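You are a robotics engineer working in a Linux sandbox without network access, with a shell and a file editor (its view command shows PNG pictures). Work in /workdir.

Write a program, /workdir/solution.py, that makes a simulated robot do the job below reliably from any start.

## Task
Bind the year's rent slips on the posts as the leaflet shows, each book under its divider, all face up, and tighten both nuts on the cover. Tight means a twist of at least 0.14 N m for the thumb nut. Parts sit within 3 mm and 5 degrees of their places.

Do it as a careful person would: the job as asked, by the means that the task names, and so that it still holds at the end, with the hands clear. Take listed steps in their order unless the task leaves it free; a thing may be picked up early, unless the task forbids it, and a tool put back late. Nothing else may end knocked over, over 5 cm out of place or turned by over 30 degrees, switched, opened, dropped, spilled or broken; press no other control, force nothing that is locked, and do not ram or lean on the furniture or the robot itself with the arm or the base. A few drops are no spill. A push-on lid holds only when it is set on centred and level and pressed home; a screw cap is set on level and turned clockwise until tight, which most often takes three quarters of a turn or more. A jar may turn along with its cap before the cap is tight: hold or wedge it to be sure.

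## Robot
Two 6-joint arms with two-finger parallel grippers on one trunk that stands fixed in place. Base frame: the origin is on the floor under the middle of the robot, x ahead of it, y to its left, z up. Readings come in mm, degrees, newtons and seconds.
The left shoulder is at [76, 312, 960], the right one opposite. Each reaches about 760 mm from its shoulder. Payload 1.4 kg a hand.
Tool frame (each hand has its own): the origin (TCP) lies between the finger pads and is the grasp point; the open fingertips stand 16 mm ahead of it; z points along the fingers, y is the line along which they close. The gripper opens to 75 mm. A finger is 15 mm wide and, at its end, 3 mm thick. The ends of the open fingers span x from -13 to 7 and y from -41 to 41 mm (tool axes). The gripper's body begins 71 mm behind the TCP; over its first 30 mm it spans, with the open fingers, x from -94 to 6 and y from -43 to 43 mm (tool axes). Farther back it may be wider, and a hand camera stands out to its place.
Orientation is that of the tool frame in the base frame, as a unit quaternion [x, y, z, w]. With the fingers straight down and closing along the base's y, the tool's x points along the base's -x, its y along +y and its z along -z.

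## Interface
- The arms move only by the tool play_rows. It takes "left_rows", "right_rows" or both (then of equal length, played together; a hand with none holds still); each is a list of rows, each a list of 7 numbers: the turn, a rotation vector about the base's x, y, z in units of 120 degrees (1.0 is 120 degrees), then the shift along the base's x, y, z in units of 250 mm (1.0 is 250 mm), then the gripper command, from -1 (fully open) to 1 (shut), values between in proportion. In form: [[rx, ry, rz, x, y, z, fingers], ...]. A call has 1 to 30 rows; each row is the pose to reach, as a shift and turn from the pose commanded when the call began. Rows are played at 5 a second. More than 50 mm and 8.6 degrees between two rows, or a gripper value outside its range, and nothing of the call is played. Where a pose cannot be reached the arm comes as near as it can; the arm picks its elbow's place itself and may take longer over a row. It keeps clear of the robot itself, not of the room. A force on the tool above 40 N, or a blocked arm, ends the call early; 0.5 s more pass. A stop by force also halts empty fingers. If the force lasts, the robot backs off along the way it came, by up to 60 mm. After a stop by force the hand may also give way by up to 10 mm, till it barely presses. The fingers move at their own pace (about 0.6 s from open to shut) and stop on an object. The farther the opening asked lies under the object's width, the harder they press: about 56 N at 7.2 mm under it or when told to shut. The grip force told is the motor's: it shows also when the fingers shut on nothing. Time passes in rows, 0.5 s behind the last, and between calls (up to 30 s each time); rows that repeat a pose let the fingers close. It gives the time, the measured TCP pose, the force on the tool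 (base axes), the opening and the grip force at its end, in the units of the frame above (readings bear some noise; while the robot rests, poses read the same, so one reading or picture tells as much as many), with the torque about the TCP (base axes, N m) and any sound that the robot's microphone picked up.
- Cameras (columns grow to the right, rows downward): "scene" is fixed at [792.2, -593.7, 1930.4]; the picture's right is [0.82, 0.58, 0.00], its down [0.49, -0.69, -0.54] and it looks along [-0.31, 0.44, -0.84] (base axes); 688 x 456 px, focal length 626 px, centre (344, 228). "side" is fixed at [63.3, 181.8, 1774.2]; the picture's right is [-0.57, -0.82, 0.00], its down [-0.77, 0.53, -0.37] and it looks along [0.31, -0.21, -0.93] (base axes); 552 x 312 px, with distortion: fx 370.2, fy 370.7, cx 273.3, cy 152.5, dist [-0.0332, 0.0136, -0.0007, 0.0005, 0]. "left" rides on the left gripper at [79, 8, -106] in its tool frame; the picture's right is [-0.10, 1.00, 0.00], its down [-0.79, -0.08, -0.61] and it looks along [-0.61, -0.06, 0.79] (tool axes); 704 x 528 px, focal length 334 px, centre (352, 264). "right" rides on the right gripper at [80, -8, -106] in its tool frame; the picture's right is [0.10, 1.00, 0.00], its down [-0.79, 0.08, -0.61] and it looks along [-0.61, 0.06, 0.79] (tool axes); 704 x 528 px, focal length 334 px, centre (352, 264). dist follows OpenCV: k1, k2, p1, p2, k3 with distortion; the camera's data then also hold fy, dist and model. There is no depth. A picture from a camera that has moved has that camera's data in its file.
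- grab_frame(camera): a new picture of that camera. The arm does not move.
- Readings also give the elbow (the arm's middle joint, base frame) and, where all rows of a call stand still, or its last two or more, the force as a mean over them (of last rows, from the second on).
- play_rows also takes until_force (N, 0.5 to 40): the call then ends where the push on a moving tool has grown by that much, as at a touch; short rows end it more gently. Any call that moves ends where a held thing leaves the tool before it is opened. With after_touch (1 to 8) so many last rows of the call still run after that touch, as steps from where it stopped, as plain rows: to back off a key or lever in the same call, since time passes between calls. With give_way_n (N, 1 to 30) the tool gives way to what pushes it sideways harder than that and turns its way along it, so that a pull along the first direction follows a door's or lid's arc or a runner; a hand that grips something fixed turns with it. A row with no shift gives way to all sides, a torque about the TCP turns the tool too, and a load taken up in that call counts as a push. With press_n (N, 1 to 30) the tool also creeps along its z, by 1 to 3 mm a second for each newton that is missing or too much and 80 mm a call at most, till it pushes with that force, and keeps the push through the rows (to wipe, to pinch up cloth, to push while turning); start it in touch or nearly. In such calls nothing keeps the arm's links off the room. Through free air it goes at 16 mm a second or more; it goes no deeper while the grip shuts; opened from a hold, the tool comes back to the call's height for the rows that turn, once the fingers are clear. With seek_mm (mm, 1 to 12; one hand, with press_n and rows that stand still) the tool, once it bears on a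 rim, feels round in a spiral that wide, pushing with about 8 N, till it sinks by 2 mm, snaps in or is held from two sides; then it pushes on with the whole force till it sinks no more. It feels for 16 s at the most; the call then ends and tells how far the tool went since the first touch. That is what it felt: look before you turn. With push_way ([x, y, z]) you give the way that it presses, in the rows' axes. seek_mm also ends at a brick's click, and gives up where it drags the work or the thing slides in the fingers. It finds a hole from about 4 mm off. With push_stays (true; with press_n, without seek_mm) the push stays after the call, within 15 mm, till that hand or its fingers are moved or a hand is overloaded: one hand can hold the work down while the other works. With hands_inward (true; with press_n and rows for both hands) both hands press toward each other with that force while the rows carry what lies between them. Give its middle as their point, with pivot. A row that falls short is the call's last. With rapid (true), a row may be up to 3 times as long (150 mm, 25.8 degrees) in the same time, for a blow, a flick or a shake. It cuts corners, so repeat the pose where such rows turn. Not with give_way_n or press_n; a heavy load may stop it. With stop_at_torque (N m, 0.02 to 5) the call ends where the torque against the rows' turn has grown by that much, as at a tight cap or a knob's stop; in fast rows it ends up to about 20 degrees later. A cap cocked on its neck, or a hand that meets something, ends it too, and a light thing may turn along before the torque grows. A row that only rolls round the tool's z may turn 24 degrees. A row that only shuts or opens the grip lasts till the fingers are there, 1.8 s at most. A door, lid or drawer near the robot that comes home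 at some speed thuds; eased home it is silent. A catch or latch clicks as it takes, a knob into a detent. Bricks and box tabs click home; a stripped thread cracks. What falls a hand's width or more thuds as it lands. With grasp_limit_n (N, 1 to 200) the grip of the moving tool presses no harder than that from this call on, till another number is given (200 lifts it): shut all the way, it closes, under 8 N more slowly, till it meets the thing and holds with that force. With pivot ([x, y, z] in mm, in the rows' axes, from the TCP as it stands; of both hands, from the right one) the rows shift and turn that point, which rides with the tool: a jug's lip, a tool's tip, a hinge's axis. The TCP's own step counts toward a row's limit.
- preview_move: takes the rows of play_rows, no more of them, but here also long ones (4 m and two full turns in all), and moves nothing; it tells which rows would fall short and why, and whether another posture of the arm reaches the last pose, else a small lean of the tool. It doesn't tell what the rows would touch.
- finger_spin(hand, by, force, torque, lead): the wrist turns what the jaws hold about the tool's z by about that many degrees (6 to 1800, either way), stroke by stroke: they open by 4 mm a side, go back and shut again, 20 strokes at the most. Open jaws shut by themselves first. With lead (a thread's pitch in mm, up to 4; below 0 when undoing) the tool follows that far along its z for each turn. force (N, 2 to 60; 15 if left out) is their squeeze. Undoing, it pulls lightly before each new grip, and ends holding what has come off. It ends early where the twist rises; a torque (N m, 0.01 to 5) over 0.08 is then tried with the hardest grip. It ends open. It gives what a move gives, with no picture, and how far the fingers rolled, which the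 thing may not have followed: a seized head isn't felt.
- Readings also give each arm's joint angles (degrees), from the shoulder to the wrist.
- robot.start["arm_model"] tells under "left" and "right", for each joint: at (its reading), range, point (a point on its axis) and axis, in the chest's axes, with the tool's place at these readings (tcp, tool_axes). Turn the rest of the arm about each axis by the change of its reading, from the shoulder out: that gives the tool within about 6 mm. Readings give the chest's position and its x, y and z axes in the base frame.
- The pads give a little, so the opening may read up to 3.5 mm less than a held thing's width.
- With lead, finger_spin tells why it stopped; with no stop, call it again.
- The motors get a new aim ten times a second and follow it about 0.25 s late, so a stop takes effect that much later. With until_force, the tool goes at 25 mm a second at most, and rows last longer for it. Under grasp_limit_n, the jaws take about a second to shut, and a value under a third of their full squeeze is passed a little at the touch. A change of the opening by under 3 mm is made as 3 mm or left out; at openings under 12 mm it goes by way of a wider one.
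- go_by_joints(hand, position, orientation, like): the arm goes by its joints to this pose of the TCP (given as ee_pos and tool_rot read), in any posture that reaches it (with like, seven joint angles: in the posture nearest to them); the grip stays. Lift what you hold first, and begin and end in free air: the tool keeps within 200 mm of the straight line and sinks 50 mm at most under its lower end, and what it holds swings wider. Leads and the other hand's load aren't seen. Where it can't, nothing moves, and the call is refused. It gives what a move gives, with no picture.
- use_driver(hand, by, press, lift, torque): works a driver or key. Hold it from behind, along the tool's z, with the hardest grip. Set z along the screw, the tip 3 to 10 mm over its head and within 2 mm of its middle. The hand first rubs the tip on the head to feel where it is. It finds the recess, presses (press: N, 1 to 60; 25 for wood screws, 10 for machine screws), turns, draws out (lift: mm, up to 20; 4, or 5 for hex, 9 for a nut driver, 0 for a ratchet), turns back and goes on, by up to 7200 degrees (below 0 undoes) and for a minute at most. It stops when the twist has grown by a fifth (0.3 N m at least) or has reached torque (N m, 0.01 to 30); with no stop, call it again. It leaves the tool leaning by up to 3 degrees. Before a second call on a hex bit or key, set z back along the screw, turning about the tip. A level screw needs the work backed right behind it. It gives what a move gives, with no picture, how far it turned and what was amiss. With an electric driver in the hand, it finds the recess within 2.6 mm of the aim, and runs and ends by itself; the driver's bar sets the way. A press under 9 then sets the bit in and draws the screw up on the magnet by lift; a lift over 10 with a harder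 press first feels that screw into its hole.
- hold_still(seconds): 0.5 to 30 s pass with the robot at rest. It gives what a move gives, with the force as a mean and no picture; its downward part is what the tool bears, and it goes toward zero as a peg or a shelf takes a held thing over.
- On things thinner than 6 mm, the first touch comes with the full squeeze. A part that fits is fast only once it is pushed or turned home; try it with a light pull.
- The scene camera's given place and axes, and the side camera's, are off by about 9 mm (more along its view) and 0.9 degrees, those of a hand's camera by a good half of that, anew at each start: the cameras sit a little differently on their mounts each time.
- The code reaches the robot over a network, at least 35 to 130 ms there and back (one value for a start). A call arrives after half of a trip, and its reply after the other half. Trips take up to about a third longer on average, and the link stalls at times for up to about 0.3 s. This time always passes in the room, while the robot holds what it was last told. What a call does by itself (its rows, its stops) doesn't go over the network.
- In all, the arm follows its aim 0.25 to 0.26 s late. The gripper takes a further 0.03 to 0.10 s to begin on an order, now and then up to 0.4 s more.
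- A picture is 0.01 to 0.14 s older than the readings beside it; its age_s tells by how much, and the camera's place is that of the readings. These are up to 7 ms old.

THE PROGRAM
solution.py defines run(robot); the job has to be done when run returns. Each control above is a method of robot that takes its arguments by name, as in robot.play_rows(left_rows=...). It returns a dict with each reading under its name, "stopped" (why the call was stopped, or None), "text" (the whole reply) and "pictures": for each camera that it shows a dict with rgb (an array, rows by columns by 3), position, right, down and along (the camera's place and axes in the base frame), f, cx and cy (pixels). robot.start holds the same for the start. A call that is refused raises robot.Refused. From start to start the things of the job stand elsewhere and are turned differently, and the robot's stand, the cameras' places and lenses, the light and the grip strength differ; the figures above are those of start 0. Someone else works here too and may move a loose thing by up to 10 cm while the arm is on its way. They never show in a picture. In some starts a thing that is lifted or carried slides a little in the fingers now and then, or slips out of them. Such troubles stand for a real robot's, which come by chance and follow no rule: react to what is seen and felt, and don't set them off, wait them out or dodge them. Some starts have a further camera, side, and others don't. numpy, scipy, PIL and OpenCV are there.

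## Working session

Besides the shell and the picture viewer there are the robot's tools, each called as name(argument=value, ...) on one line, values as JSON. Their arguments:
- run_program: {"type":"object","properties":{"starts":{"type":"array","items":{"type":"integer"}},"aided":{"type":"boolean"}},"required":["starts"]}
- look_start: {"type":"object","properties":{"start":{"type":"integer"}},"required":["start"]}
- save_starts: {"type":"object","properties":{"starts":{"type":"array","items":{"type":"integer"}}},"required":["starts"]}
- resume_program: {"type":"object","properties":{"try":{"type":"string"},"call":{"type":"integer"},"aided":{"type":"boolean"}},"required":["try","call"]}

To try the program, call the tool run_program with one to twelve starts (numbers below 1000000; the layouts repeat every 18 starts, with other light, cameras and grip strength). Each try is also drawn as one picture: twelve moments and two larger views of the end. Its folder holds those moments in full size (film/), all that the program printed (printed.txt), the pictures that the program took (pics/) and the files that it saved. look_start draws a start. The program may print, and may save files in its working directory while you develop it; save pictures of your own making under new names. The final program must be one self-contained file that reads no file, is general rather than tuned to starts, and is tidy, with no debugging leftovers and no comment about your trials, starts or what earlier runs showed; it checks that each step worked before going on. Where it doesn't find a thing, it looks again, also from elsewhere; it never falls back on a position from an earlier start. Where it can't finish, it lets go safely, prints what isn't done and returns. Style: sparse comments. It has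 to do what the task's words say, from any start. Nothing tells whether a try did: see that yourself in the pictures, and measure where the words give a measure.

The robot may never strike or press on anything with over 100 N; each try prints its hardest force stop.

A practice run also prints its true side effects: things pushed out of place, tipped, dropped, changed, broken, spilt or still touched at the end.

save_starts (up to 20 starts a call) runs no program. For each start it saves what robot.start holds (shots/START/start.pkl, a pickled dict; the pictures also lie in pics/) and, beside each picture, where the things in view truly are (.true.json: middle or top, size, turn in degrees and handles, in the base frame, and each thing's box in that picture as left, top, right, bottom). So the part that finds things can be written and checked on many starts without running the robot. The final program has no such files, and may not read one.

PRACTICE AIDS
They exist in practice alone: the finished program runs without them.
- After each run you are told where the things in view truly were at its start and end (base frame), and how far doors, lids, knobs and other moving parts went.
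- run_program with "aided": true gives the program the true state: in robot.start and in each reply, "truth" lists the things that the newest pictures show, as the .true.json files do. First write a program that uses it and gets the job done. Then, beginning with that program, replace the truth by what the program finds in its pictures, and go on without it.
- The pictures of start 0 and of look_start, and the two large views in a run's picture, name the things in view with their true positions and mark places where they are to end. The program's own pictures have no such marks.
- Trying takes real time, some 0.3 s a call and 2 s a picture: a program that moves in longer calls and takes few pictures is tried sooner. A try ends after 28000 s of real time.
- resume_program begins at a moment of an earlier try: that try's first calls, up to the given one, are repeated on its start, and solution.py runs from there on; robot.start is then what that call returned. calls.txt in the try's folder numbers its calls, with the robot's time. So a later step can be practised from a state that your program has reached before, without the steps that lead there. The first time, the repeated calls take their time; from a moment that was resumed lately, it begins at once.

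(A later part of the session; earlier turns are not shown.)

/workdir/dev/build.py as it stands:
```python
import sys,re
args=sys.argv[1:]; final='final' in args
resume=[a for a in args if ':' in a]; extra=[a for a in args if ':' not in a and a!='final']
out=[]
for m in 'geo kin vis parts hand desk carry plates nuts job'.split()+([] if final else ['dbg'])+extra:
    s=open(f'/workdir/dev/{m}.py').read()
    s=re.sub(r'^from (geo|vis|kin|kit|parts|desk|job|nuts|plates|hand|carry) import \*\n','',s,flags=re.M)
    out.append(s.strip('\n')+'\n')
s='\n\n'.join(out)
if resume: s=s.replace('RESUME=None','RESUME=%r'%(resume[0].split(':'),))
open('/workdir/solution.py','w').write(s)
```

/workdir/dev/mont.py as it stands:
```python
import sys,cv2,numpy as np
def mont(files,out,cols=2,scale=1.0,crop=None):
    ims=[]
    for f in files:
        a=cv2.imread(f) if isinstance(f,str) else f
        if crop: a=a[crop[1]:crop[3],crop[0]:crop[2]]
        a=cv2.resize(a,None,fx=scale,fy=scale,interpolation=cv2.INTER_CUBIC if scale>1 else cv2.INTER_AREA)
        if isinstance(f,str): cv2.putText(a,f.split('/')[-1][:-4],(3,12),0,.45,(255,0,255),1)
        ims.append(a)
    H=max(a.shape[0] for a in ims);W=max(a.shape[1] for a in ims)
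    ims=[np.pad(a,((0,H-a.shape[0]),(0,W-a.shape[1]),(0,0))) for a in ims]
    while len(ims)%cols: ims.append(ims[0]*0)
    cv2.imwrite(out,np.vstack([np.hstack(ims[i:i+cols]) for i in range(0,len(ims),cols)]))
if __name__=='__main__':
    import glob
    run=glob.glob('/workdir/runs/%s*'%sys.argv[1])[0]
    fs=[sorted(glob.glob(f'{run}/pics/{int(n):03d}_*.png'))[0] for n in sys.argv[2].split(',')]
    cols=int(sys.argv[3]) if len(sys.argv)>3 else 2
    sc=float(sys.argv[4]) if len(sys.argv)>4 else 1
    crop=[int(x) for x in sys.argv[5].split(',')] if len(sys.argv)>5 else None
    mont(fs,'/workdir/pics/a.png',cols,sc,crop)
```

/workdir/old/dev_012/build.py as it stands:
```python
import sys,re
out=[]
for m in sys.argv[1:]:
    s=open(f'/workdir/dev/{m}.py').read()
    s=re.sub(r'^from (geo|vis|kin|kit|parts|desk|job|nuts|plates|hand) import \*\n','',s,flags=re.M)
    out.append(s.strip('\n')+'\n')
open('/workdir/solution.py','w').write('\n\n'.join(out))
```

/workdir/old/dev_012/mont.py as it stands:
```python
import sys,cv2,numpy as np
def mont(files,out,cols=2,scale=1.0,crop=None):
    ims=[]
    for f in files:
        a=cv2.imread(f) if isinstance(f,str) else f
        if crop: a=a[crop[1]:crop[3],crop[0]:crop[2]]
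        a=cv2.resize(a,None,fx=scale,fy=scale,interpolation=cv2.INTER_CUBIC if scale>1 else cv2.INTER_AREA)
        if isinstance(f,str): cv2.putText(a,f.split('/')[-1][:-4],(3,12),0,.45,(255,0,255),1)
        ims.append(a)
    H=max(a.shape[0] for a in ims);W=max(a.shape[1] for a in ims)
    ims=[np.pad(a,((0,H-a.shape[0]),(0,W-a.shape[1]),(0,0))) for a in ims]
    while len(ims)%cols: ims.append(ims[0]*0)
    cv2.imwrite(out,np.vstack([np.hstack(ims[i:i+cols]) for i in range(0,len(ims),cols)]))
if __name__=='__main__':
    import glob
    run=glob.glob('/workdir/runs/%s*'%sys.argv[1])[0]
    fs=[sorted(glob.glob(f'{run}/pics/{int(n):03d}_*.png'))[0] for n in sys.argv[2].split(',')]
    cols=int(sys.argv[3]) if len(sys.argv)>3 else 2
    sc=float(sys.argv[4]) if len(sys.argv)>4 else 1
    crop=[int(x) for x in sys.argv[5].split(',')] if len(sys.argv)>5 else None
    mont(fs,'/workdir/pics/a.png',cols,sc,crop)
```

```bash
cd /workdir; cat dev/plates.py dev/nuts.py dev/job.py dev/dbg.py
```

```text
from carry import *

DEPTH = {'book': 8., 'divider': 7., 'cover': 8.}


def plate_grasps(plate, rough):
    """Grasps across a plate's width, in its frame, easiest first; rough ones trade a firm seat for reach."""
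    grasps = []
    for lean in (0, 3, 6, 9) if rough else (0, 3):
        for skew in range(-25, 26, 5) if rough else (0,):
            for pitch in range(-40, 21, 5):
                for along in (0, -14, 14):
                    effort = 5 * lean + 1.5 * abs(skew) + .4 * abs(pitch + 5) + 1.5 * max(-25 - pitch, 0) + .3 * abs(along)
                    grasps += [(effort, lean, flip + skew, pitch, along) for flip in (90, -90)]
    for effort, lean, yaw, pitch, along in sorted(grasps):
        yield effort, lean, tips_at([0, along, -DEPTH[plate.kind]], rot([0, -lean, 0]) @ facing(yaw, pitch))


def choose_grasp(desk, plate, start, goal, rough=False):
    """The cost, hand and grasp that take a plate most easily from start to goal."""
    best = np.inf, None, None
    for effort, lean, grasp in plate_grasps(plate, rough):
        if effort > best[0]:
            break
        upright = grasp if rough else grasp.turned([0, lean, 0], [0, 0, 0])
        for hand in desk.hands:
            cost = effort + 3 * (hand is not desk.working) + 1.5 * strain(hand, start @ grasp, (start @ grasp).shifted(25 * UP))
            if cost < best[0]:
                ends = [(goal @ g).shifted(h * UP) for g in (grasp, upright) for h in ((0, 25) if rough else (-50, 25))]
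                cost += (1.5 if rough else 7) * strain(hand, *ends)
            if cost < best[0]:
                lift = lift_to_clear(desk, plate, start @ grasp, DEPTH[plate.kind] - 2.2 - .45 * lean)
                if lift is not None and cost + 3 * lift < best[0]:
                    best = cost + 3 * lift, hand, grasp.shifted(lift * UP)
    return best


def plate_spots(desk, plate):
    """Places to lay a plate for a while: free rests, else the top of one that is still waiting."""
    beds = [r.pose for r in desk.free_rests if not desk.blocked(r.pose(grid(-36, 36, -66, 66)) + UP, plate)]
    if len(beds) < 2:
        beds += [p.pose for p in desk.things if p in desk.plates and p not in desk.stack + [plate] and p.pose.tilt < 3]
    return [bed.shifted(plate.thick * UP) for bed in beds]


def entry_pose(desk, thing):
    return desk.binder.pose @ Pose([0, 0, POST_HEIGHT + thing.thick])


def plan_plate(desk, plate):
    """The hand and grasp for a plate, and where to lay it first if the posts cannot be reached with that grasp."""
    entry = entry_pose(desk, plate)
    best = *choose_grasp(desk, plate, plate.pose, entry), None
    if best[0] > 90:
        onward = sorted(((choose_grasp(desk, plate, s, entry)[0], s) for s in plate_spots(desk, plate)), key=lambda o: o[0])
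        for later, spot in onward:
            if later + 40 < best[0]:
                cost, hand, grasp = choose_grasp(desk, plate, plate.pose, spot, True)
                best = min(best, (40 + later + .3 * cost, hand, grasp, spot), key=lambda b: b[0])
    if best[1] is None:
        raise Unfinished(f'the {plate.name} is out of reach')
    log(plate.name, best[0], best[1].name, pr(best[2]), best[3] and best[3].p)
    return best[1:]


def seat_pose(desk, plate):
    return desk.binder.pose @ Pose([0, 0, sum(p.thick for p in desk.stack) + plate.thick])


def thread_plate(desk, hand, plate):
    """Threads the held plate on the posts, lowers it and lets it drop the last bit."""
    way = Descent(desk, hand, entry_pose(desk, plate), HOLES)
    way.enter(1.5)
    seat = seat_pose(desk, plate)
    tips = hand.held.inv(np.concatenate([TIPS + [0, side * HALF[0], 0] for side in (-1, 1)]))[:, 2].min()
    stop = seat.p[2] - way.entry.p[2] + max(-tips - plate.thick, 0) + 1.5
    for _ in range(6):
        goal, lag = way.z - way.miss[:, 2].mean() + stop, 0
        while way.z > goal and lag < 9:
            lag = way.to(max(way.z - 16, goal), 2.5)
        if way.look()[:, 2].mean() < stop + 3.5:
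            break
        if lag > 9:
            way.to(way.z + lag + 3)
            way.line = way.line.shifted(-2 * unit(way.miss.mean(0) * [1, 1, 0]))
            way.look()
    hand.release()
    plate.pose, plate.give, plate.ways = seat, 1., FLAT
    hand.rise(CLEAR + 10)


def seated(desk, hand, plate):
    """Checks that the plate lies flat on top of the stack, and adds it to the stack if so."""
    seat = seat_pose(desk, plate)
    plate.pose, plate.give, plate.ways = seat, 1., plate.askew
    desk.stack.append(plate)
    fit = desk.observe(hand, [plate])
    off = np.linalg.norm(plate.pose(plate.corners) - seat(plate.corners), axis=1).max()
    log('placed', plate.name, fit and fit.support(plate), pr(seat.inv @ plate.pose), off)
    if fit and fit.support(plate)[1] > .6 and off < 4:
        plate.pose, plate.ways = Pose([*plate.pose.p[:2], seat.p[2]], rz(plate.pose.yaw)), FLAT
        return True
    desk.stack.pop()
    plate.pose = None
    return False


def stack_plate(desk, plate):
    """One attempt to get a plate on the stack, or a step nearer to it."""
    if plate.pose is None:
        desk.locate(plate)
        if norm(plate.pose.p - seat_pose(desk, plate).p) < 4:
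            return seated(desk, desk.working, plate)
    hand, grasp, spot = plan_plate(desk, plate)
    if not pick(desk, hand, plate, grasp):
        return False
    if spot is not None:
        put_down(desk, hand, spot)
        return False
    thread_plate(desk, hand, plate)
    return seated(desk, hand, plate)
from plates import *

TIGHT = .36
SLIDES_ON = 4.5


def nut_grasp(pose, yaw, pitch):
    """The tool's pose with the fingertips a little past the middle of the disc of a nut at pose."""
    return tips_at(pose([0, 0, -Nut.disc / 2]) - 3 * UP, facing(yaw, pitch))


def stroke(hand, top, pitch):
    """The first and last yaw of the longest clockwise turn that a hand can make round a nut."""
    heading = np.degrees(np.arctan2(*(top.p[:2] - hand.chain.base[:2])[::-1]))
    best, run = [], []
    for yaw in heading + np.arange(120, -121, -6):
        pose = nut_grasp(top, yaw, pitch)
        fits = hand.slack(pose) > 7 and hand.slack(pose.shifted(12 * UP)) > 5
        run = run + [yaw] if fits else []
        best = max(best, run, key=len)
    return (best[0], best[-1]) if best else (0., 0.)


def turner(desk, top):
    """The hand and pitch that turn a nut at this place best."""
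    def worth(option):
        first, last = stroke(option[0], top, option[1])
        return min(first - last, 200) - 2.5 * abs(option[1] + 15) + 10 * (option[0] is desk.working)
    return max(((hand, pitch) for hand in desk.hands for pitch in range(-15, -36, -5)), key=worth)


def nut_spots(desk, nut):
    """Free places on the board, nearest to the robot first."""
    spots = [desk.board.pose @ Pose([x, y, nut.thick]) for x in (-108, -54, 0) for y in (157, -157, 79, -79, 235, -235)]
    return [s for s in spots if not desk.blocked(s(grid(-24, 24, -24, 24)) - 10 * UP, nut)]


def plan_nut(desk, nut, goal, rough=False):
    """The cost, hand and grasp that take a flat nut to goal, and the nut's pose there."""
    best = np.inf, None, None, None
    for hand in desk.hands:
        heading = np.degrees(np.arctan2(*(goal.p[:2] - hand.chain.base[:2])[::-1]))
        for pitch in range(-40, 11, 5):
            effort = .6 * abs(pitch + 12) + 1.5 * max(-25 - pitch, 0) + 5 * (hand is not desk.working)
            ends = [(strain(hand, pose, pose.shifted(25 * UP)) + abs(turn) / 90, heading + turn)
                    for turn in range(-90, 91, 15) for pose in [nut_grasp(goal, heading + turn, pitch)]]
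            end, end_yaw = min(ends)
            effort += (1.5 if rough else 7) * end
            for yaw in range(-180, 180, 10) if effort < best[0] else ():
                pose = nut_grasp(nut.pose, yaw, pitch)
                cost = effort + 1.5 * strain(hand, pose, pose.shifted(25 * UP)) + abs(wrap(yaw - end_yaw)) / 30
                if cost < best[0] and lift_to_clear(desk, nut, pose, 0) is not None:
                    cost += 6 * sum(lift_to_clear(desk, nut, pose.shifted(d), 0) is None
                                    for d in ([4, 4, 0], [4, -4, 0], [-4, 4, 0], [-4, -4, 0]))
                    end_pose = Pose(goal.p, rz(end_yaw - yaw + nut.pose.yaw))
                    best = min(best, (cost, hand, nut.pose.inv @ pose, end_pose), key=lambda b: b[0])
    return best


def set_nut(desk, nut, hole):
    """One attempt to get a nut on a post, or a step nearer to it."""
    if nut.pose is None:
        desk.locate(nut)
    entry = entry_pose(desk, nut) @ Pose(hole)
    cost, hand, grasp, goal = plan_nut(desk, nut, entry)
    direct = cost < 100
    if not direct:
        plans = [plan_nut(desk, nut, s, True) for s in nut_spots(desk, nut)[:6] if norm(s.p - nut.pose.p) > 30]
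        cost, hand, grasp, goal = min(plans, key=lambda p: p[0], default=(0, None, None, None))
    if hand is None:
        raise Unfinished('a nut is out of reach')
    log('nut', cost, hand.name, pr(grasp), direct)
    if not pick(desk, hand, nut, grasp):
        return False
    if not direct:
        put_down(desk, hand, goal)
        return False
    way = Descent(desk, hand, goal, np.zeros((1, 3)))
    way.enter(2.5)
    hand.release()
    nut.pose, nut.give, nut.ways = entry.shifted(-SLIDES_ON * UP), 1., np.array([.1, .1, .3, 0, 0, 0])
    hand.glide(hand.pose.shifted(18 * UP), step=8)
    return True


class Wrench:
    """Turns a nut on its post, stroke by stroke."""

    def __init__(self, desk, nut):
        self.desk, self.nut = desk, nut
        self.hand, self.pitch = turner(desk, nut.pose)
        self.first, self.last = stroke(self.hand, nut.pose, self.pitch)
        self.yaw, self.trim = self.first - 24, np.zeros(3)
        log('wrench', self.hand.name, self.pitch, self.first, self.last)
        if self.first - self.last < 40:
            raise Unfinished('a post is out of reach')
        arrived = desk.working is self.hand and norm(self.hand.pose.p - nut.pose.p) < 40
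        desk.use(self.hand)
        self.hand.opening = nut.opening
        self.hand.travel(self.pose(self.yaw, 14), nut.pose.p[2] + 18 if arrived else CLEAR + 10)
        desk.observe(self.hand, span=0 if arrived else 3)

    def pose(self, yaw, height=0.):
        return nut_grasp(self.nut.pose, yaw, self.pitch).shifted(self.trim + height * UP)

    @property
    def gap(self):
        """How far the nut still is from the cover."""
        return self.nut.pose.p[2] - self.nut.thick - self.desk.stack[-1].pose.p[2]

    def take(self):
        """Swings back with open fingers and grips the nut anew."""
        hand, nut = self.hand, self.nut
        for attempt in range(6):
            yaws = np.linspace(self.yaw, self.first - 8, int((self.first - self.yaw) / 20) + 2)
            poses = [self.pose(yaw, 9) for yaw in yaws] + [self.pose(self.first - 1.2 * h, h) for h in (5, 3, 1.5, 0)]
            hand.follow([hand.joints(p) for p in poses], rapid=True)
            before = hand.error
            fit = self.desk.observe(hand, [nut])
            if fit and fit.support(nut)[1] < .4:
                nut.pose = None
                raise Mishap('a nut came off its post')
            goal = nut_grasp(nut.pose, self.first, self.pitch)
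            off = hand.pose.p - goal.p
            across = (off * [1, 1, 0]) @ goal.R[:, :2]
            log('take', across, off[2], self.gap, fit and fit.support(nut), self.trim)
            self.trim -= .7 * (off - hand.error.p + before.p)
            self.yaw = self.first - 24
            if (np.abs(across) < [2.5, 2 + .3 * attempt]).all() and abs(off[2]) < 2.5:
                self.yaw, self.start = self.first, hand.pose.shifted(-across[1] * goal.R[:, 1])
                return
        raise Mishap('the fingers did not get round a nut')

    def turn(self, to, step, **options):
        """Turns on to a yaw; gives the twist that is then felt."""
        yaws = np.linspace(self.yaw, to, int((self.yaw - to) / step) + 2)[1:]
        poses = [self.start.turned([0, 0, yaw - self.first], self.nut.pose.p).shifted((yaw - self.first) / 360 * UP)
                 for yaw in yaws]
        self.hand.follow([self.hand.joints(p) for p in poses], **options)
        self.yaw = self.first + wrap((self.hand.pose @ self.start.inv).yaw + 150) - 150
        log('turn', self.yaw, self.hand.gap, self.hand.reply[self.hand.name + '_torque'], self.hand.reply[self.hand.name + '_wrist_force'])
        return self.hand.reply[self.hand.name + '_torque'][2]

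    def run_down(self):
        """One light stroke; tells whether it met resistance."""
        self.take()
        self.hand.grip(0, grasp_limit_n=20)
        self.turn(self.last, 12, rapid=True, stop_at_torque=.15)
        stopped = self.hand.reply['stopped']
        self.hand.grip(self.nut.opening)
        self.nut.pose = self.nut.pose.shifted(-min((self.first - self.yaw) / 360, max(self.gap, 0)) * UP)
        return bool(stopped)

    def snug(self):
        """Turns in small steps with a hard grip; tells whether the twist showed the nut to be tight."""
        self.take()
        self.hand.grip(0, grasp_limit_n=45)
        twists = [0.]
        while min(twists[-2:]) < TIGHT and self.yaw > max(self.last, self.first - 70) + 6 and self.hand.gap > 15:
            twists.append(self.turn(self.yaw - 6, 3))
        self.hand.grip(self.nut.opening)
        return min(twists[-2:]) >= TIGHT and self.gap < 1.5


def tighten(desk, nut):
    wrench = Wrench(desk, nut)
    for _ in range(int(8 * 360 / (wrench.first - wrench.last)) + 3):
        if wrench.run_down() and wrench.gap < 2 and wrench.snug():
            wrench.hand.rise(CLEAR + 10)
            return True
    raise Mishap('a nut did not come tight')
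from nuts import *


def free_hands(desk):
    """Lays down what a hand still holds, and takes the hand up."""
    hand = desk.working
    if hand is None:
        return
    load = hand.load
    if load is not None and hand.gap > load.width - 12:
        spots = (plate_spots if load in desk.plates else nut_spots)(desk, load)
        spots = [s if load in desk.plates else Pose(s.p, rz((hand.pose @ hand.held).yaw)) for s in spots]
        spot = min(spots, key=lambda s: strain(hand, s @ hand.held.inv) + norm(s.p - hand.pose.p) / 100, default=None)
        if spot is not None:
            try:
                return put_down(desk, hand, spot)
            except Mishap:
                pass
    if hand.load is not None:
        hand.load.pose = None
        hand.release()
    elif hand.opening == 0:
        hand.grip(min(hand.gap + 15, OPEN))
    hand.rise(CLEAR + 10)


def persist(desk, step, *args):
    """Repeats a step until it reports success."""
    for _ in range(10):
        try:
            if step(desk, *args):
                return
        except Mishap as mishap:
            print(f'Trying again: {mishap}.')
            free_hands(desk)
    raise Unfinished('a step kept failing')


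def fasten(desk, nut, hole):
    post = desk.binder.pose(hole)
    if nut.pose is None or norm(nut.pose.p[:2] - post[:2]) > 3:
        if not set_nut(desk, nut, hole):
            return False
    return tighten(desk, nut)


def run(robot):
    robot = trace('robot', robot)
    desk, tight = trace('desk', Desk(robot)), 0
    try:
        if desk.binder.pose is None:
            desk.survey()
        for plate in desk.plates[len(desk.stack):]:
            persist(desk, stack_plate, plate)
            trace('save', desk)
        for nut, hole in zip(desk.nuts, HOLES):
            persist(desk, fasten, nut, hole)
            tight += 1
            trace('save', desk)
    except (Unfinished, robot.Refused) as why:
        left = [f'stacking the {p.name}' for p in desk.plates[len(desk.stack):]] + [f'tightening {2 - tight} of the nuts']
        print(f'Stopped: {why}. Not done: {", ".join(left)}.')
        free_hands(desk)
    if desk.working is not None:
        desk.park(desk.working)
import pickle,sys,io,glob
np.set_printoptions(precision=1,suppress=True,linewidth=200,sign=' ')
CALLS=[0]; SEEN={}; RESUME=None; TRUTH=[None]
def pr(p): return '%s%s'%(p.p,rotvec(p.R))
class Proxy:
    def __init__(self,robot): self._r=robot; self.start=robot.start; self.Refused=robot.Refused
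    def __getattr__(self,n):
        f=getattr(self._r,n)
        def g(**k):
            CALLS[0]+=1; r=f(**k); SEEN['t']=r.get('time',SEEN.get('t'))
            if r.get('truth'): TRUTH[0]=r['truth']
            t=r['text']; i=t.find('sound')
            if i>=0: log('SOUND',t[i:i+60].split('\n')[0])
            return r
        return g
class _P(pickle.Pickler):
    def persistent_id(self,o):
        if isinstance(o,Proxy): return 'robot'
        if isinstance(o,(View,Fit)): return 'none'
        if isinstance(o,type) and globals().get(o.__name__) is o and o.__module__==__name__: return 'class:'+o.__name__
def save(obj,name):
    with open(name+'.pkl','wb') as f: _P(f).dump((CALLS[0],obj))
def restore(robot,run,name):
    class U(pickle.Unpickler):
        def persistent_load(self,i): return robot if i=='robot' else None if i=='none' else globals()[i[6:]]
    CALLS[0],obj=U(open(glob.glob('/workdir/runs/%s*/%s.pkl'%(run,name))[0],'rb')).load()
    return obj
def trace(tag,x):
    if tag=='robot': SEEN['robot']=Proxy(x); return SEEN['robot']
    if tag=='desk' and RESUME: return restore(SEEN['robot'],*RESUME)
    if tag=='save': save(x,'at%03d'%CALLS[0]); log('SAVED t=%.0f'%SEEN['t'])
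    SEEN[tag]=x; return x
def snap(view,fits):
    im=np.clip(view.img,0,255).astype('u1')[...,::-1].copy()
    im[view.hidden>0]=(im[view.hidden>0]*.85+np.array([25,0,0])).astype('u1')
    for f in fits:
      if f is not None and len(f.points):
        for (u,v),g in zip(view.pixel(f.cam.inv(f.points)),f.good): cv2.circle(im,(int(u*8),int(v*8)),6,(255,255,0) if g else (255,0,255),-1,cv2.LINE_AA,3)
    cv2.imwrite('d%03d.jpg'%CALLS[0],im)
_observe=Desk.observe
def observe(self,hand,*a,**k):
    SEEN['inhand']=None
    r=_observe(self,hand,*a,**k); f,g=SEEN['fit'],SEEN['inhand']; snap(hand.view,(f,g)); save(self,'state%03d'%CALLS[0])
    log('  see n=%d sh=%.2f err=%s'%(f.count,f.share,pr(hand.error)),'' if g is None else 'held %.2f %s'%(g.share,pr(hand.held)))
    return r
Desk.observe=observe
def log(*a):
    with open('log.txt','a') as f: print(CALLS[0],*['%.2f'%x if isinstance(x,float) else '(%d %.2f)'%x if isinstance(x,tuple) else x for x in a],file=f)
```

```bash
cd /workdir; python3 dev/build.py; grep -n RESUME solution.py | head -3
```

```text
1454:CALLS=[0]; SEEN={}; RESUME=None; TRUTH=[None]
1481:    if tag=='desk' and RESUME: return restore(SEEN['robot'],*RESUME)
```

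run_program(starts=[9,3,1])

```text
start 9: the program ran to its end; ended at 978 s after 612 calls; force stops 0; side effects: none; picture: runs/019_start9/film.png
truly, at the start (base frame, mm): yellow slip book middle [537.0, 75.0, 757.0], turned -88.0 degrees; yellow divider middle [321.0, -400.0, 754.0], turned -91.0 degrees; green slip book middle [321.0, -81.0, 757.0], turned -92.0 degrees; green divider middle [537.0, -400.0, 754.0], turned -88.0 degrees; blue slip book middle [321.0, -239.0, 757.0], turned -89.0 degrees; blue divider middle [429.0, 70.0, 754.0], turned -92.0 degrees; red slip book middle [429.0, -395.0, 757.0], turned -91.0 degrees; red divider middle [321.0, 70.0, 754.0], turned -89.0 degrees; binder cover middle [541.0, -90.0, 755.0], turned -90.0 degrees; thumb nut middle [409.0, -263.0, 751.0], turned -2.0 degrees; thumb nut middle [557.0, -183.0, 751.0], turned 118.0 degrees; post binder middle [437.0, -160.0, 777.0], turned -90.0 degrees; binder work board middle [429.0, -160.0, 741.0], turned -90.0 degrees
truly, at the end (base frame, mm): yellow slip book middle [437.0, -161.0, 755.0], turned -90.0 degrees; yellow divider middle [437.0, -166.0, 760.0], turned -90.0 degrees; green slip book middle [437.0, -160.0, 766.0], turned -90.0 degrees; green divider middle [437.0, -166.0, 771.0], turned -90.0 degrees; blue slip book middle [438.0, -161.0, 777.0], turned -91.0 degrees; blue divider middle [437.0, -166.0, 782.0], turned -90.0 degrees; red slip book middle [437.0, -161.0, 788.0], turned -91.0 degrees; red divider middle [437.0, -166.0, 793.0], turned -91.0 degrees; binder cover middle [437.0, -161.0, 797.0], turned -90.0 degrees; thumb nut middle [453.0, -121.0, 806.0], turned -28.0 degrees; thumb nut middle [453.0,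 -201.0, 806.0], turned 88.0 degrees; post binder middle [437.0, -160.0, 777.0], turned -90.0 degrees; binder work board middle [429.0, -160.0, 741.0], turned -90.0 degrees
Trying again: the yellow book did not go on.
Trying again: the yellow book did not go on.

start 3: the program ran to its end; ended at 853 s after 504 calls; force stops 0; side effects: none; picture: runs/019_start3/film.png
truly, at the start (base frame, mm): yellow slip book middle [587.0, 125.0, 757.0], turned -88.0 degrees; yellow divider middle [371.0, -350.0, 754.0], turned -91.0 degrees; green slip book middle [371.0, -31.0, 757.0], turned -92.0 degrees; green divider middle [587.0, -350.0, 754.0], turned -88.0 degrees; blue slip book middle [371.0, -189.0, 757.0], turned -89.0 degrees; blue divider middle [479.0, 120.0, 754.0], turned -92.0 degrees; red slip book middle [479.0, -345.0, 757.0], turned -91.0 degrees; red divider middle [371.0, 120.0, 754.0], turned -89.0 degrees; binder cover middle [591.0, -40.0, 755.0], turned -90.0 degrees; thumb nut middle [597.0, -194.0, 751.0], turned -115.0 degrees; thumb nut middle [555.0, -229.0, 751.0], turned -77.0 degrees
truly, at the end (base frame, mm): yellow slip book middle [488.0, -110.0, 755.0], turned -90.0 degrees; yellow divider middle [487.0, -114.0, 760.0], turned -91.0 degrees; green slip book middle [486.0, -110.0, 766.0], turned -90.0 degrees; green divider middle [487.0, -115.0, 771.0], turned -90.0 degrees; blue slip book middle [487.0, -109.0, 777.0], turned -91.0 degrees; blue divider middle [487.0, -115.0, 782.0], turned -90.0 degrees; red slip book middle [487.0, -110.0, 788.0], turned -90.0 degrees; red divider middle [487.0, -115.0, 793.0], turned -90.0 degrees; binder cover middle [487.0, -110.0, 797.0], turned -90.0 degrees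; thumb nut middle [503.0, -70.0, 806.0], turned -137.0 degrees; thumb nut middle [503.0, -150.0, 806.0], turned -100.0 degrees

start 1: the program ran to its end; ended at 1125 s after 675 calls; force stops 0; side effects: none; picture: runs/019_start1/film.png
truly, at the start (base frame, mm): yellow slip book middle [637.0, 275.0, 757.0], turned -88.0 degrees; yellow divider middle [421.0, -200.0, 754.0], turned -91.0 degrees; green slip book middle [421.0, 119.0, 757.0], turned -92.0 degrees; green divider middle [637.0, -200.0, 754.0], turned -88.0 degrees; blue slip book middle [421.0, -39.0, 757.0], turned -89.0 degrees; blue divider middle [529.0, 270.0, 754.0], turned -92.0 degrees; red slip book middle [529.0, -195.0, 757.0], turned -91.0 degrees; red divider middle [421.0, 270.0, 754.0], turned -89.0 degrees; binder cover middle [641.0, 110.0, 755.0], turned -90.0 degrees; thumb nut middle [593.0, -102.0, 751.0], turned -32.0 degrees; thumb nut middle [508.0, -100.0, 751.0], turned -92.0 degrees; post binder middle [537.0, 40.0, 777.0], turned -90.0 degrees; binder work board middle [529.0, 40.0, 741.0], turned -90.0 degrees
truly, at the end (base frame, mm): yellow slip book middle [534.0, 39.0, 755.0], turned -90.0 degrees; yellow divider middle [534.0, 34.0, 760.0], turned -90.0 degrees; green slip book middle [535.0, 39.0, 766.0], turned -90.0 degrees; green divider middle [535.0, 35.0, 771.0], turned -90.0 degrees; blue slip book middle [535.0, 39.0, 777.0], turned -90.0 degrees; blue divider middle [535.0, 35.0, 782.0], turned -90.0 degrees; red slip book middle [535.0, 40.0, 788.0], turned -90.0 degrees; red divider middle [535.0, 35.0, 793.0], turned -90.0 degrees; binder cover middle [535.0, 40.0, 797.0], turned -90.0 degrees; thumb nut middle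 [550.0, -1.0, 806.0], turned -59.0 degrees; thumb nut middle [550.0, 79.0, 806.0], turned -111.0 degrees
Trying again: the grip on the yellow book failed.
Trying again: the grip on the yellow book failed.
```

```bash
cd /workdir; grep -v ' see ' runs/019_start9/log.txt | head -120 | cut -c1-170
```

```text
3 binder 0.83 [ 414. -152.  751.]
3 yellow book 0.97 [ 510.   88.  761.]
3 yellow divider 1.10 [ 300. -389.  756.]
3 green book 0.91 [297. -74. 761.]
3 green divider 0.97 [ 516. -386.  756.]
3 blue book 0.94 [ 297. -233.  761.]
3 blue divider 0.95 [ 402.   82.  756.]
3 red book 1.01 [ 405. -389.  761.]
3 red divider 0.97 [ 294.   82.  756.]
3 cover 1.05 [516. -80. 758.]
3 nut 0.91 [ 534. -173.  757.]
3 nut 0.91 [ 387. -257.  757.]
10 yellow book 54.94 left [-0.  22.5  8.3][107.3 107.3 -33.8] None
12 over yellow book (210 1.00) [ 0.4  1.5  0. ]
14 over yellow book (199 0.95) [ 0.9  2.1  0. ]
16 pick yellow book [-0.3 -2.9] -2.31 False
23 z 5 [-0.3  2.8  1.2 -0.7  2.8  2.2] [ 0.7  0.1  0.3]
25 z 5 [-1.2 -0.6  2.  -0.9 -0.6  1.8] [-0.1 -0.  -0.2]
27 z 5 [-0.9 -0.2  4.9 -0.7 -0.2  4.3] [-0.5  0.1 -0.2]
29 z -7 [ 1.4 -1.5  0.6  1.3 -1.5  0.1] [-0.3 -0.5  0. ]
32 z 5 [ 0.4  0.8  4.3 -0.   0.8  5.2] [ 0.7  0.3  0.3]
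34 z -7 [ 3.3 -1.  -0.8  2.8 -1.   0.3] [ 0.8 -0.8  0.3]
37 z 5 [ 1.  -0.7  4.2  1.  -0.7  5.2] [ 0.7 -0.3  0. ]
39 z -7 [ 2.5 -1.8 -0.5  2.4 -1.8  0.2] [ 0.5 -0.7  0.1]
42 z 5 [-0.6  0.   2.1 -0.2  0.   3.2] [ 0.8  0.2 -0.3]
44 z -5 [ 3.6 -3.   6.9  2.9 -3.1  1.8] [-3.7 -0.8  0.5]
47 z 5 [ 1.5 -2.  15.1  0.2 -2.4  6.6] [-6.1 -0.5  0.9]
49 z 5 [ 2.2 -3.6 11.8  1.9 -3.7  7.5] [-3.  -0.5  0.2]
51 z 5 [-0.8 -1.5 -0.3  0.8 -1.9  6.6] [ 5.  -0.  -1.2]
53 z -9 [ 2.2 -8.3 -1.1  4.3 -8.4  2.7] [ 2.7 -1.  -1.5]
56 z 5 [-1.6  3.1 -0.4 -1.3  3.1  2.1] [ 1.8  0.4 -0.2]
58 z 5 [ 0.7  1.8  2.2  0.8  1.8  2.8] [ 0.5  0.1 -0.1]
60 z 5 [ 1.4  0.9  4.1  1.4  0.9  4.2] [ 0.1  0.1  0. ]
62 z -6 [ 1.1  1.4 -0.8  0.9  1.4 -0.5] [ 0.2  0.2  0.1]
65 z 5 [-1.2  0.9  4.1 -1.4  0.9  4. ] [-0.1 -0.   0.1]
67 z -6 [-0.  -0.2  0.3 -0.2 -0.2  0.1] [-0.2 -0.3  0.1]
70 z 5 [-0.9 -0.2  4.2 -0.6 -0.2  4.6] [ 0.3 -0.2 -0.2]
72 z 5 [ 2.4  0.9  5.3  2.1  0.9  5.4] [ 0.1 -0.   0.2]
74 z 5 [-0.6 -0.7  3.9 -0.4 -0.7  4.1] [ 0.1  0.4 -0.1]
76 z 5 [ 1.4  0.4  4.4  1.2  0.4  4.6] [ 0.1  0.1  0.1]
78 z -7 [ 3.3 -2.   0.3  3.1 -2.   0.2] [-0.1 -0.6  0.1]
81 z 5 [-1.5 -1.5  4.6 -1.3 -1.5  4.8] [ 0.1 -0.3 -0.2]
83 z -7 [ 0.7 -3.3  0.   0.8 -3.3  0.1] [ 0.1 -0.9 -0.1]
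86 z 5 [ 1.6  0.1  4.4  1.1  0.1  5.6] [ 0.8 -0.   0.3]
88 z 5 [-0.7 -1.3  5.2 -0.5 -1.3  5.1] [-0.1 -0.1 -0.2]
90 z -7 [ 2.9 -2.8 11.8  1.6 -3.3  2.5] [-6.6 -1.1  1. ]
98 yellow book 14.72 right [ -0.  -15.    8.4][-124.7  124.7    5.4] None
101 over yellow book (208 0.99) [ 0.4 -0.7  0.3]
103 over yellow book (205 0.98) [ 0.3 -0.7  0.1]
105 pick yellow book [ 2.5  0.2] -1.54 True
112 z 5 [-0.3 -2.3  8.2  0.  -2.4  8.5] [ 0.2  0.6 -0.2]
114 z 5 [ 2.6  1.2  8.4  2.   1.2  8.7] [ 0.2 -1.6  0.5]
116 z 5 [-2.4 -0.5  8.3 -2.4 -0.5  8.6] [ 0.2  0.5 -0. ]
118 z 5 [-0.7  0.5  8.3 -0.3  0.5  8.6] [ 0.2 -0.3 -0.2]
120 z -11 [ 0.2  0.7  7.7  0.5  0.7  8. ] [ 0.2 -0.6 -0.2]
123 z 5 [ 2.1 -0.1  8.3  1.9 -0.1  8.6] [ 0.2 -0.8  0.2]
125 z 5 [ 0.2 -1.1  8.   0.  -1.1  8.3] [ 0.2 -0.1  0.1]
127 z -10 [ 0.8 -1.   7.7  0.7 -1.   8. ] [ 0.3 -0.7  0.1]
130 z 5 [-0.2 -0.   8.2  0.2 -0.   8.5] [ 0.2 -0.4 -0.3]
132 z -10 [ 0.4  0.1  7.8  0.9  0.1  8.1] [ 0.2 -0.9 -0.3]
135 z 5 [ 1.1  0.5  8.   1.4  0.5  8.3] [ 0.2 -0.3 -0.2]
137 z -10 [ 1.8  0.6  7.8  2.   0.6  8.1] [ 0.2 -0.8 -0.2]
140 z 5 [ 0.7 -1.1  8.1  0.5 -1.1  8.4] [ 0.2 -0.3  0.2]
142 z 5 [-0.7  0.2  8.1 -0.5  0.2  8.4] [ 0.2 -0.3 -0.1]
144 z -10 [ 0.2  0.4  7.6  0.4  0.4  8. ] [ 0.3 -0.6 -0.1]
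147 z 5 [ 0.7  0.6  8.1  0.1  0.6  8.4] [ 0.3 -0.3  0.4]
149 z -10 [ 1.3  0.7  7.7  0.8  0.7  8.1] [ 0.3 -0.7  0.4]
152 z 5 [-0.3 -0.7  8.  -0.2 -0.7  8.4] [ 0.3 -0.4 -0.1]
154 z -10 [ 0.3 -0.6  7.5  0.4 -0.6  7.9] [ 0.3 -0.8 -0.1]
157 z 5 [ 2.2 -0.2  7.9  2.3 -0.2  8.2] [ 0.2 -0.6 -0.1]
159 z -10 [ 2.5 -0.1  7.7  2.6 -0.1  8.1] [ 0.3 -1.5 -0.1]
162 z 5 [-0.9 -0.3  7.9 -0.8 -0.3  8.3] [ 0.3 -0.7 -0.1]
164 z -10 [-0.5 -0.2  7.7 -0.4 -0.2  8. ] [ 0.3 -1.1 -0.1]
167 z 5 [-0.5  1.7  7.8 -0.7  1.7  8.2] [ 0.3 -0.5  0.1]
169 z -10 [-0.1  1.8  7.5 -0.2  1.8  8. ] [ 0.3 -0.8  0.1]
172 z 5 [ 0.1 -1.8  7.9  0.3 -1.8  8.3] [ 0.3  0.1 -0.1]
174 z 5 [-0.3 -0.1  7.9 -0.1 -0.1  8.3] [ 0.3  0.3 -0.2]
176 z 5 [ 2.3 -0.3  7.8  1.9 -0.3  8.2] [ 0.3 -0.3  0.3]
178 z -10 [ 2.8 -0.2  7.6  2.3 -0.2  8. ] [ 0.3 -1.1  0.3]
181 z 5 [ 2.5 -2.4  7.8  2.8 -2.4  8.2] [ 0.3 -0.5 -0.2]
183 z 5 [ 3.1 -2.2  7.7  2.9 -2.2  8.1] [ 0.3 -0.7  0.2]
190 yellow book 11.40 right [-0.   1.   9.9][124.7 124.7  -5.4] None
192 over yellow book (209 1.00) [-0.6  1.4  9. ]
194 over yellow book (205 0.98) [-0.8  1.2  8.1]
196 pick yellow book [ 1.  -1.6] -2.38 False
203 z 5 [-1.9  0.2  2.8 -2.1  0.2  2.4] [-0.3  0.5  0.1]
205 z 5 [ 0.3 -0.2  3.5  0.  -0.2  3.7] [ 0.1  0.2  0.2]
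207 z -6 [ 0.2 -0.3 -7.  -0.  -0.3 -6.9] [ 0.1  0.2  0.2]
212 z -55 [ -0.3   0.1 -56.6  -0.5   0.1 -56.6] [-0.   0.5  0.1]
215 placed yellow book (186 0.93) [-1.1 -0.5  1.3][ 0.3  0.   0. ] 2.11
215 SAVED t=309
215 yellow divider 6.66 right [-0.   1.   9.4][124.7 124.7  -5.4] None
217 over yellow divider (118 0.99) [ 0.3  0.9  0. ]
219 over yellow divider (119 1.00) [ 0.4  0.8  0. ]
221 pick yellow divider [ 1.  -1.9] -2.00 False
228 z 5 [-1.5  1.3  4.  -1.5  1.3  3.1] [-0.7  0.5  0. ]
230 z 5 [ 0.7 -0.5  4.1  0.7 -0.5  4.4] [ 0.2  0.2 -0. ]
232 z -6 [ 0.   0.  -6.9  0.1  0.  -6.6] [ 0.2  0.3 -0.1]
235 z -38 [  0.9   0.3 -12.3   0.9   0.3 -12.3] [-0.  -0.4 -0. ]
237 z -12 [  0.7   0.2 -11.5   0.7   0.2 -11.5] [-0.  -0.4  0. ]
239 z -28 [  0.9   0.3 -12.1   0.9   0.3 -12.1] [-0. -1. -0.]
241 z -12 [ -0.6  -0.1 -11.5  -0.6  -0.1 -11.7] [-0.2 -0.7 -0. ]
244 z -42 [ -1.1  -0.7 -41.5  -1.   -0.7 -42.2] [-0.5 -0.7 -0. ]
247 placed yellow divider (104 0.95) [-1.  -0.8  0.9][ 0.5  0.3  0.1] 2.12
247 SAVED t=351
247 green book 7.91 right [-0.  -1.   8.4][-124.7  124.7    5.4] None
249 over green book (0 0.00) [ 0.  0.  0.]
250 locate green book 0.38 [189. -17. 761.]
252 locate green book 0.81 [ 282. -218.  761.]
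254 inspect green book 207.00 [-125.   -72.1   22. ][-0.6  0.6  1.9]
254 green book 6.51 right [-0.   1.   8.4][124.7 124.7  -5.4] None
256 over green book (209 1.00) [ 0.9  0.5 -2.6]
258 over green book (210 1.00) [ 0.6  0.6 -3.1]
260 pick green book [-0.7 -3.2] -1.90 True
267 z 5 [-2.4  0.1  2.4 -2.7  0.1  1.9] [-0.3  0.9  0.2]
269 z 5 [ 1.1  0.1  3.7  1.1  0.1  3.8] [ 0.  -0.1  0. ]
271 z 5 [ 0.   0.5  4.4 -0.1  0.5  4.2] [-0.2 -0.2  0.1]
273 z -6 [-0.4  0.5 -6.5 -0.5  0.5 -6.7] [-0.1 -0.2  0. ]
277 z -46 [ -0.9   0.4 -46.7  -1.    0.4 -47. ] [-0.2 -0.2  0. ]
280 placed green book (202 1.00) [-0.8  0.4  0.8][ 0.  -0.3  0. ] 1.38
```

View /workdir/runs/019_start9/film.png

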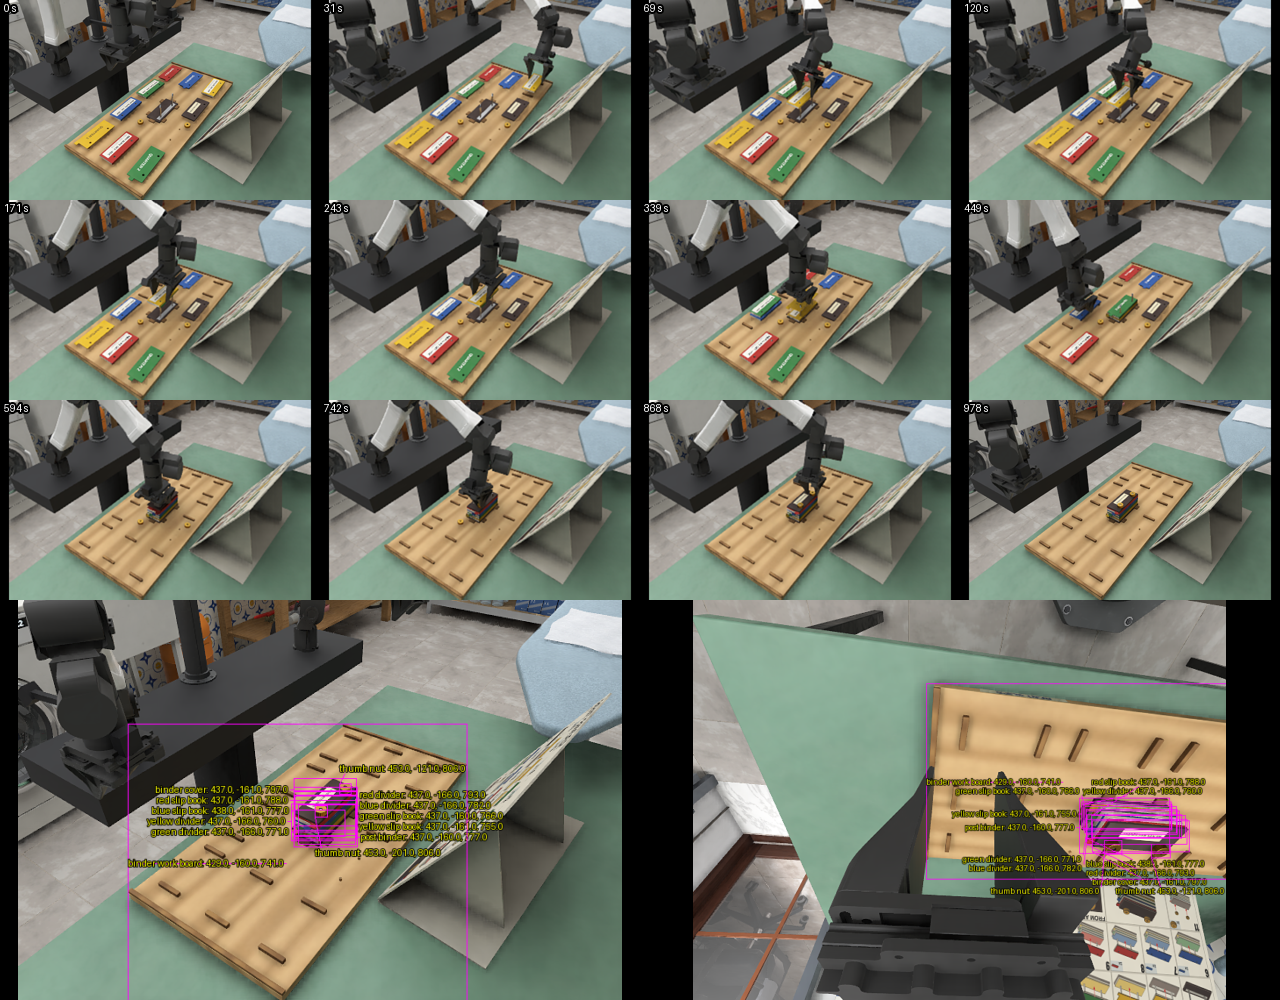

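```bash
cd /workdir; awk '$1<=116' runs/019_start9/log.txt | sed -n '13,200p' | cut -c1-190 | awk '$1<=47 || $1>=90'
```

```text
5   see n=986 sh=0.93 err=[-24.5   9.9   0.7][ 1.5 -0.5  0.6] 
6   see n=986 sh=0.93 err=[-24.    9.5   0.4][ 1.5 -0.5  0.5] 
9   see n=1134 sh=0.95 err=[-18.9  15.2  -1. ][ 2.4  0.4 -3.5] 
10   see n=1132 sh=0.95 err=[-18.9  15.2  -1.1][ 2.4  0.4 -3.4] 
10 yellow book 54.94 left [-0.  22.5  8.3][107.3 107.3 -33.8] None
12   see n=868 sh=0.82 err=[-21.6  12.1  -3.5][ 1.5  0.2 -2.8] 
12 over yellow book (210 1.00) [ 0.4  1.5  0. ]
14   see n=353 sh=0.93 err=[-22.2  10.1  -3. ][ 1.6  0.2 -3. ] 
14 over yellow book (199 0.95) [ 0.9  2.1  0. ]
16   see n=143 sh=0.93 err=[-22.4  10.7  -3.2][ 1.4  0.2 -3.1] 
16 pick yellow book [-0.3 -2.9] -2.31 False
19   see n=157 sh=0.90 err=[-22.8  11.9  -4. ][ 1.6  0.2 -3. ] held 0.86 [-15.6  -0.1  17.4][-107.  -107.1   34.3]
21   see n=733 sh=0.82 err=[-20.3  16.8  -7.4][ 2.8 -0.9 -2.6] held 0.83 [-15.3  -0.1  17.3][-106.9 -106.9   34.4]
23   see n=619 sh=0.82 err=[-19.9  17.3  -7.4][ 2.8 -1.  -2.5] held 0.81 [-14.8  -0.1  17. ][-106.8 -106.7   34.6]
23 z 5 [-0.3  2.8  1.2 -0.7  2.8  2.2] [ 0.7  0.1  0.3]
25   see n=634 sh=0.84 err=[-19.9  17.2  -7.6][ 2.8 -1.  -2.5] held 0.85 [-15.2  -0.1  17.2][-106.9 -106.9   34.4]
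25 z 5 [-1.2 -0.6  2.  -0.9 -0.6  1.8] [-0.1 -0.  -0.2]
27   see n=624 sh=0.81 err=[-20.   17.1  -7.7][ 2.7 -1.  -2.6] held 0.84 [-15.2  -0.1  17.1][-106.9 -107.    34.4]
27 z 5 [-0.9 -0.2  4.9 -0.7 -0.2  4.3] [-0.5  0.1 -0.2]
29   see n=615 sh=0.83 err=[-20.3  17.1  -7. ][ 2.8 -1.  -2.5] held 0.86 [-15.   -0.1  17.1][-106.8 -106.7   34.8]
29 z -7 [ 1.4 -1.5  0.6  1.3 -1.5  0.1] [-0.3 -0.5  0. ]
32   see n=633 sh=0.80 err=[-20.8  16.6  -7.3][ 2.7 -1.  -2.6] held 0.86 [-15.2  -0.1  17.4][-106.7 -106.8   34.7]
32 z 5 [ 0.4  0.8  4.3 -0.   0.8  5.2] [ 0.7  0.3  0.3]
34   see n=641 sh=0.84 err=[-20.   17.5  -7.1][ 2.8 -1.  -2.5] held 0.84 [-15.1  -0.2  17.6][-106.2 -106.6   35.6]
34 z -7 [ 3.3 -1.  -0.8  2.8 -1.   0.3] [ 0.8 -0.8  0.3]
37   see n=662 sh=0.84 err=[-20.2  17.1  -7.3][ 2.7 -1.  -2.5] held 0.85 [-14.8  -0.2  17.3][-106.2 -106.6   35.7]
37 z 5 [ 1.  -0.7  4.2  1.  -0.7  5.2] [ 0.7 -0.3  0. ]
39   see n=624 sh=0.84 err=[-20.1  17.5  -7.1][ 2.8 -1.  -2.5] held 0.84 [-14.7  -0.1  17.3][-106.2 -106.5   35.8]
39 z -7 [ 2.5 -1.8 -0.5  2.4 -1.8  0.2] [ 0.5 -0.7  0.1]
42   see n=639 sh=0.83 err=[-20.1  17.2  -7.5][ 2.7 -1.  -2.5] held 0.85 [-14.7  -0.3  17.7][-105.5 -106.5   35.6]
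42 z 5 [-0.6  0.   2.1 -0.2  0.   3.2] [ 0.8  0.2 -0.3]
44   see n=614 sh=0.81 err=[-20.1  17.5  -7.3][ 2.8 -1.1 -2.4] held 0.74 [-17.9   0.3  14.9][-108.8 -108.6   32.9]
44 z -5 [ 3.6 -3.   6.9  2.9 -3.1  1.8] [-3.7 -0.8  0.5]
47   see n=659 sh=0.84 err=[-20.1  16.8  -7.7][ 2.7 -1.  -2.5] held 0.65 [-19.9   0.7  13.7][-110.7 -109.8   31.3]
47 z 5 [ 1.5 -2.  15.1  0.2 -2.4  6.6] [-6.1 -0.5  0.9]
90   see n=629 sh=0.82 err=[-20.4  17.1  -7.4][ 2.8 -1.1 -2.5] held 0.69 [-19.4   0.7  12.8][-110.8 -110.1   31.2]
90 z -7 [ 2.9 -2.8 11.8  1.6 -3.3  2.5] [-6.6 -1.1  1. ]
93   see n=332 sh=0.80 err=[-19.9  18.5  -5.9][ 2.6 -1.1 -2.7] held 0.53 [-20.7   0.7  13.1][-111.5 -110.7   30.5]
95   see n=228 sh=0.78 err=[-19.5  19.2  -5.7][ 2.6 -1.3 -2.8] held 0.50 [-20.7   0.7  13.1][-111.5 -110.7   30.5]
98 yellow book 14.72 right [ -0.  -15.    8.4][-124.7  124.7    5.4] None
101   see n=690 sh=0.90 err=[-24.5   9.3  -0.3][ 1.2 -0.5  0.4] 
101 over yellow book (208 0.99) [ 0.4 -0.7  0.3]
103   see n=526 sh=0.84 err=[-25.3   9.9  -0.1][ 1.1 -0.6  0.8] 
103 over yellow book (205 0.98) [ 0.3 -0.7  0.1]
105   see n=458 sh=0.85 err=[-25.4  10.    0. ][ 1.2 -0.5  0.8] 
105 pick yellow book [ 2.5  0.2] -1.54 True
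108   see n=298 sh=0.80 err=[-25.8  10.   -0.8][ 1.1 -0.7  0.8] held 0.98 [-18.4  -0.1   7.1][ 125.4 -125.2   -5.3]
110   see n=575 sh=0.79 err=[-24.4  10.5   1.1][ 1.4 -0.9  0.7] held 0.96 [-18.3  -0.1   7. ][ 125.4 -125.3   -5.6]
112   see n=514 sh=0.79 err=[-23.8   8.3   1.1][ 1.6 -0.8  0.5] held 0.98 [-18.4  -0.1   7. ][ 125.5 -125.4   -5. ]
112 z 5 [-0.3 -2.3  8.2  0.  -2.4  8.5] [ 0.2  0.6 -0.2]
114   see n=503 sh=0.78 err=[-23.8   8.4   1.6][ 1.5 -0.8  0.5] held 0.98 [-18.3  -0.1   6.5][ 125.9 -125.9   -5.8]
114 z 5 [ 2.6  1.2  8.4  2.   1.2  8.7] [ 0.2 -1.6  0.5]
116   see n=528 sh=0.80 err=[-23.7   8.6   1.5][ 1.6 -0.7  0.4] held 0.99 [-18.4  -0.1   6.6][ 126.1 -126.    -5.5]
116 z 5 [-2.4 -0.5  8.3 -2.4 -0.5  8.6] [ 0.2  0.5 -0. ]
```

```bash
cd /workdir; cat dev/dm.py; python3 dev/dm.py 019_start9 19,27,29,44,101,114 3 0.7
```

```text
import sys,glob; sys.path.insert(0,'/workdir/dev')
from mont import mont
run=sorted(glob.glob('/workdir/runs/%s*'%sys.argv[1]))[0]
a=sys.argv+[None]*3
mont([f'{run}/d{int(n):03d}.jpg' for n in a[2].split(',')],'/workdir/pics/a.png',int(a[3] or 2),float(a[4] or 1),a[5] and [int(x) for x in a[5].split(',')])
```

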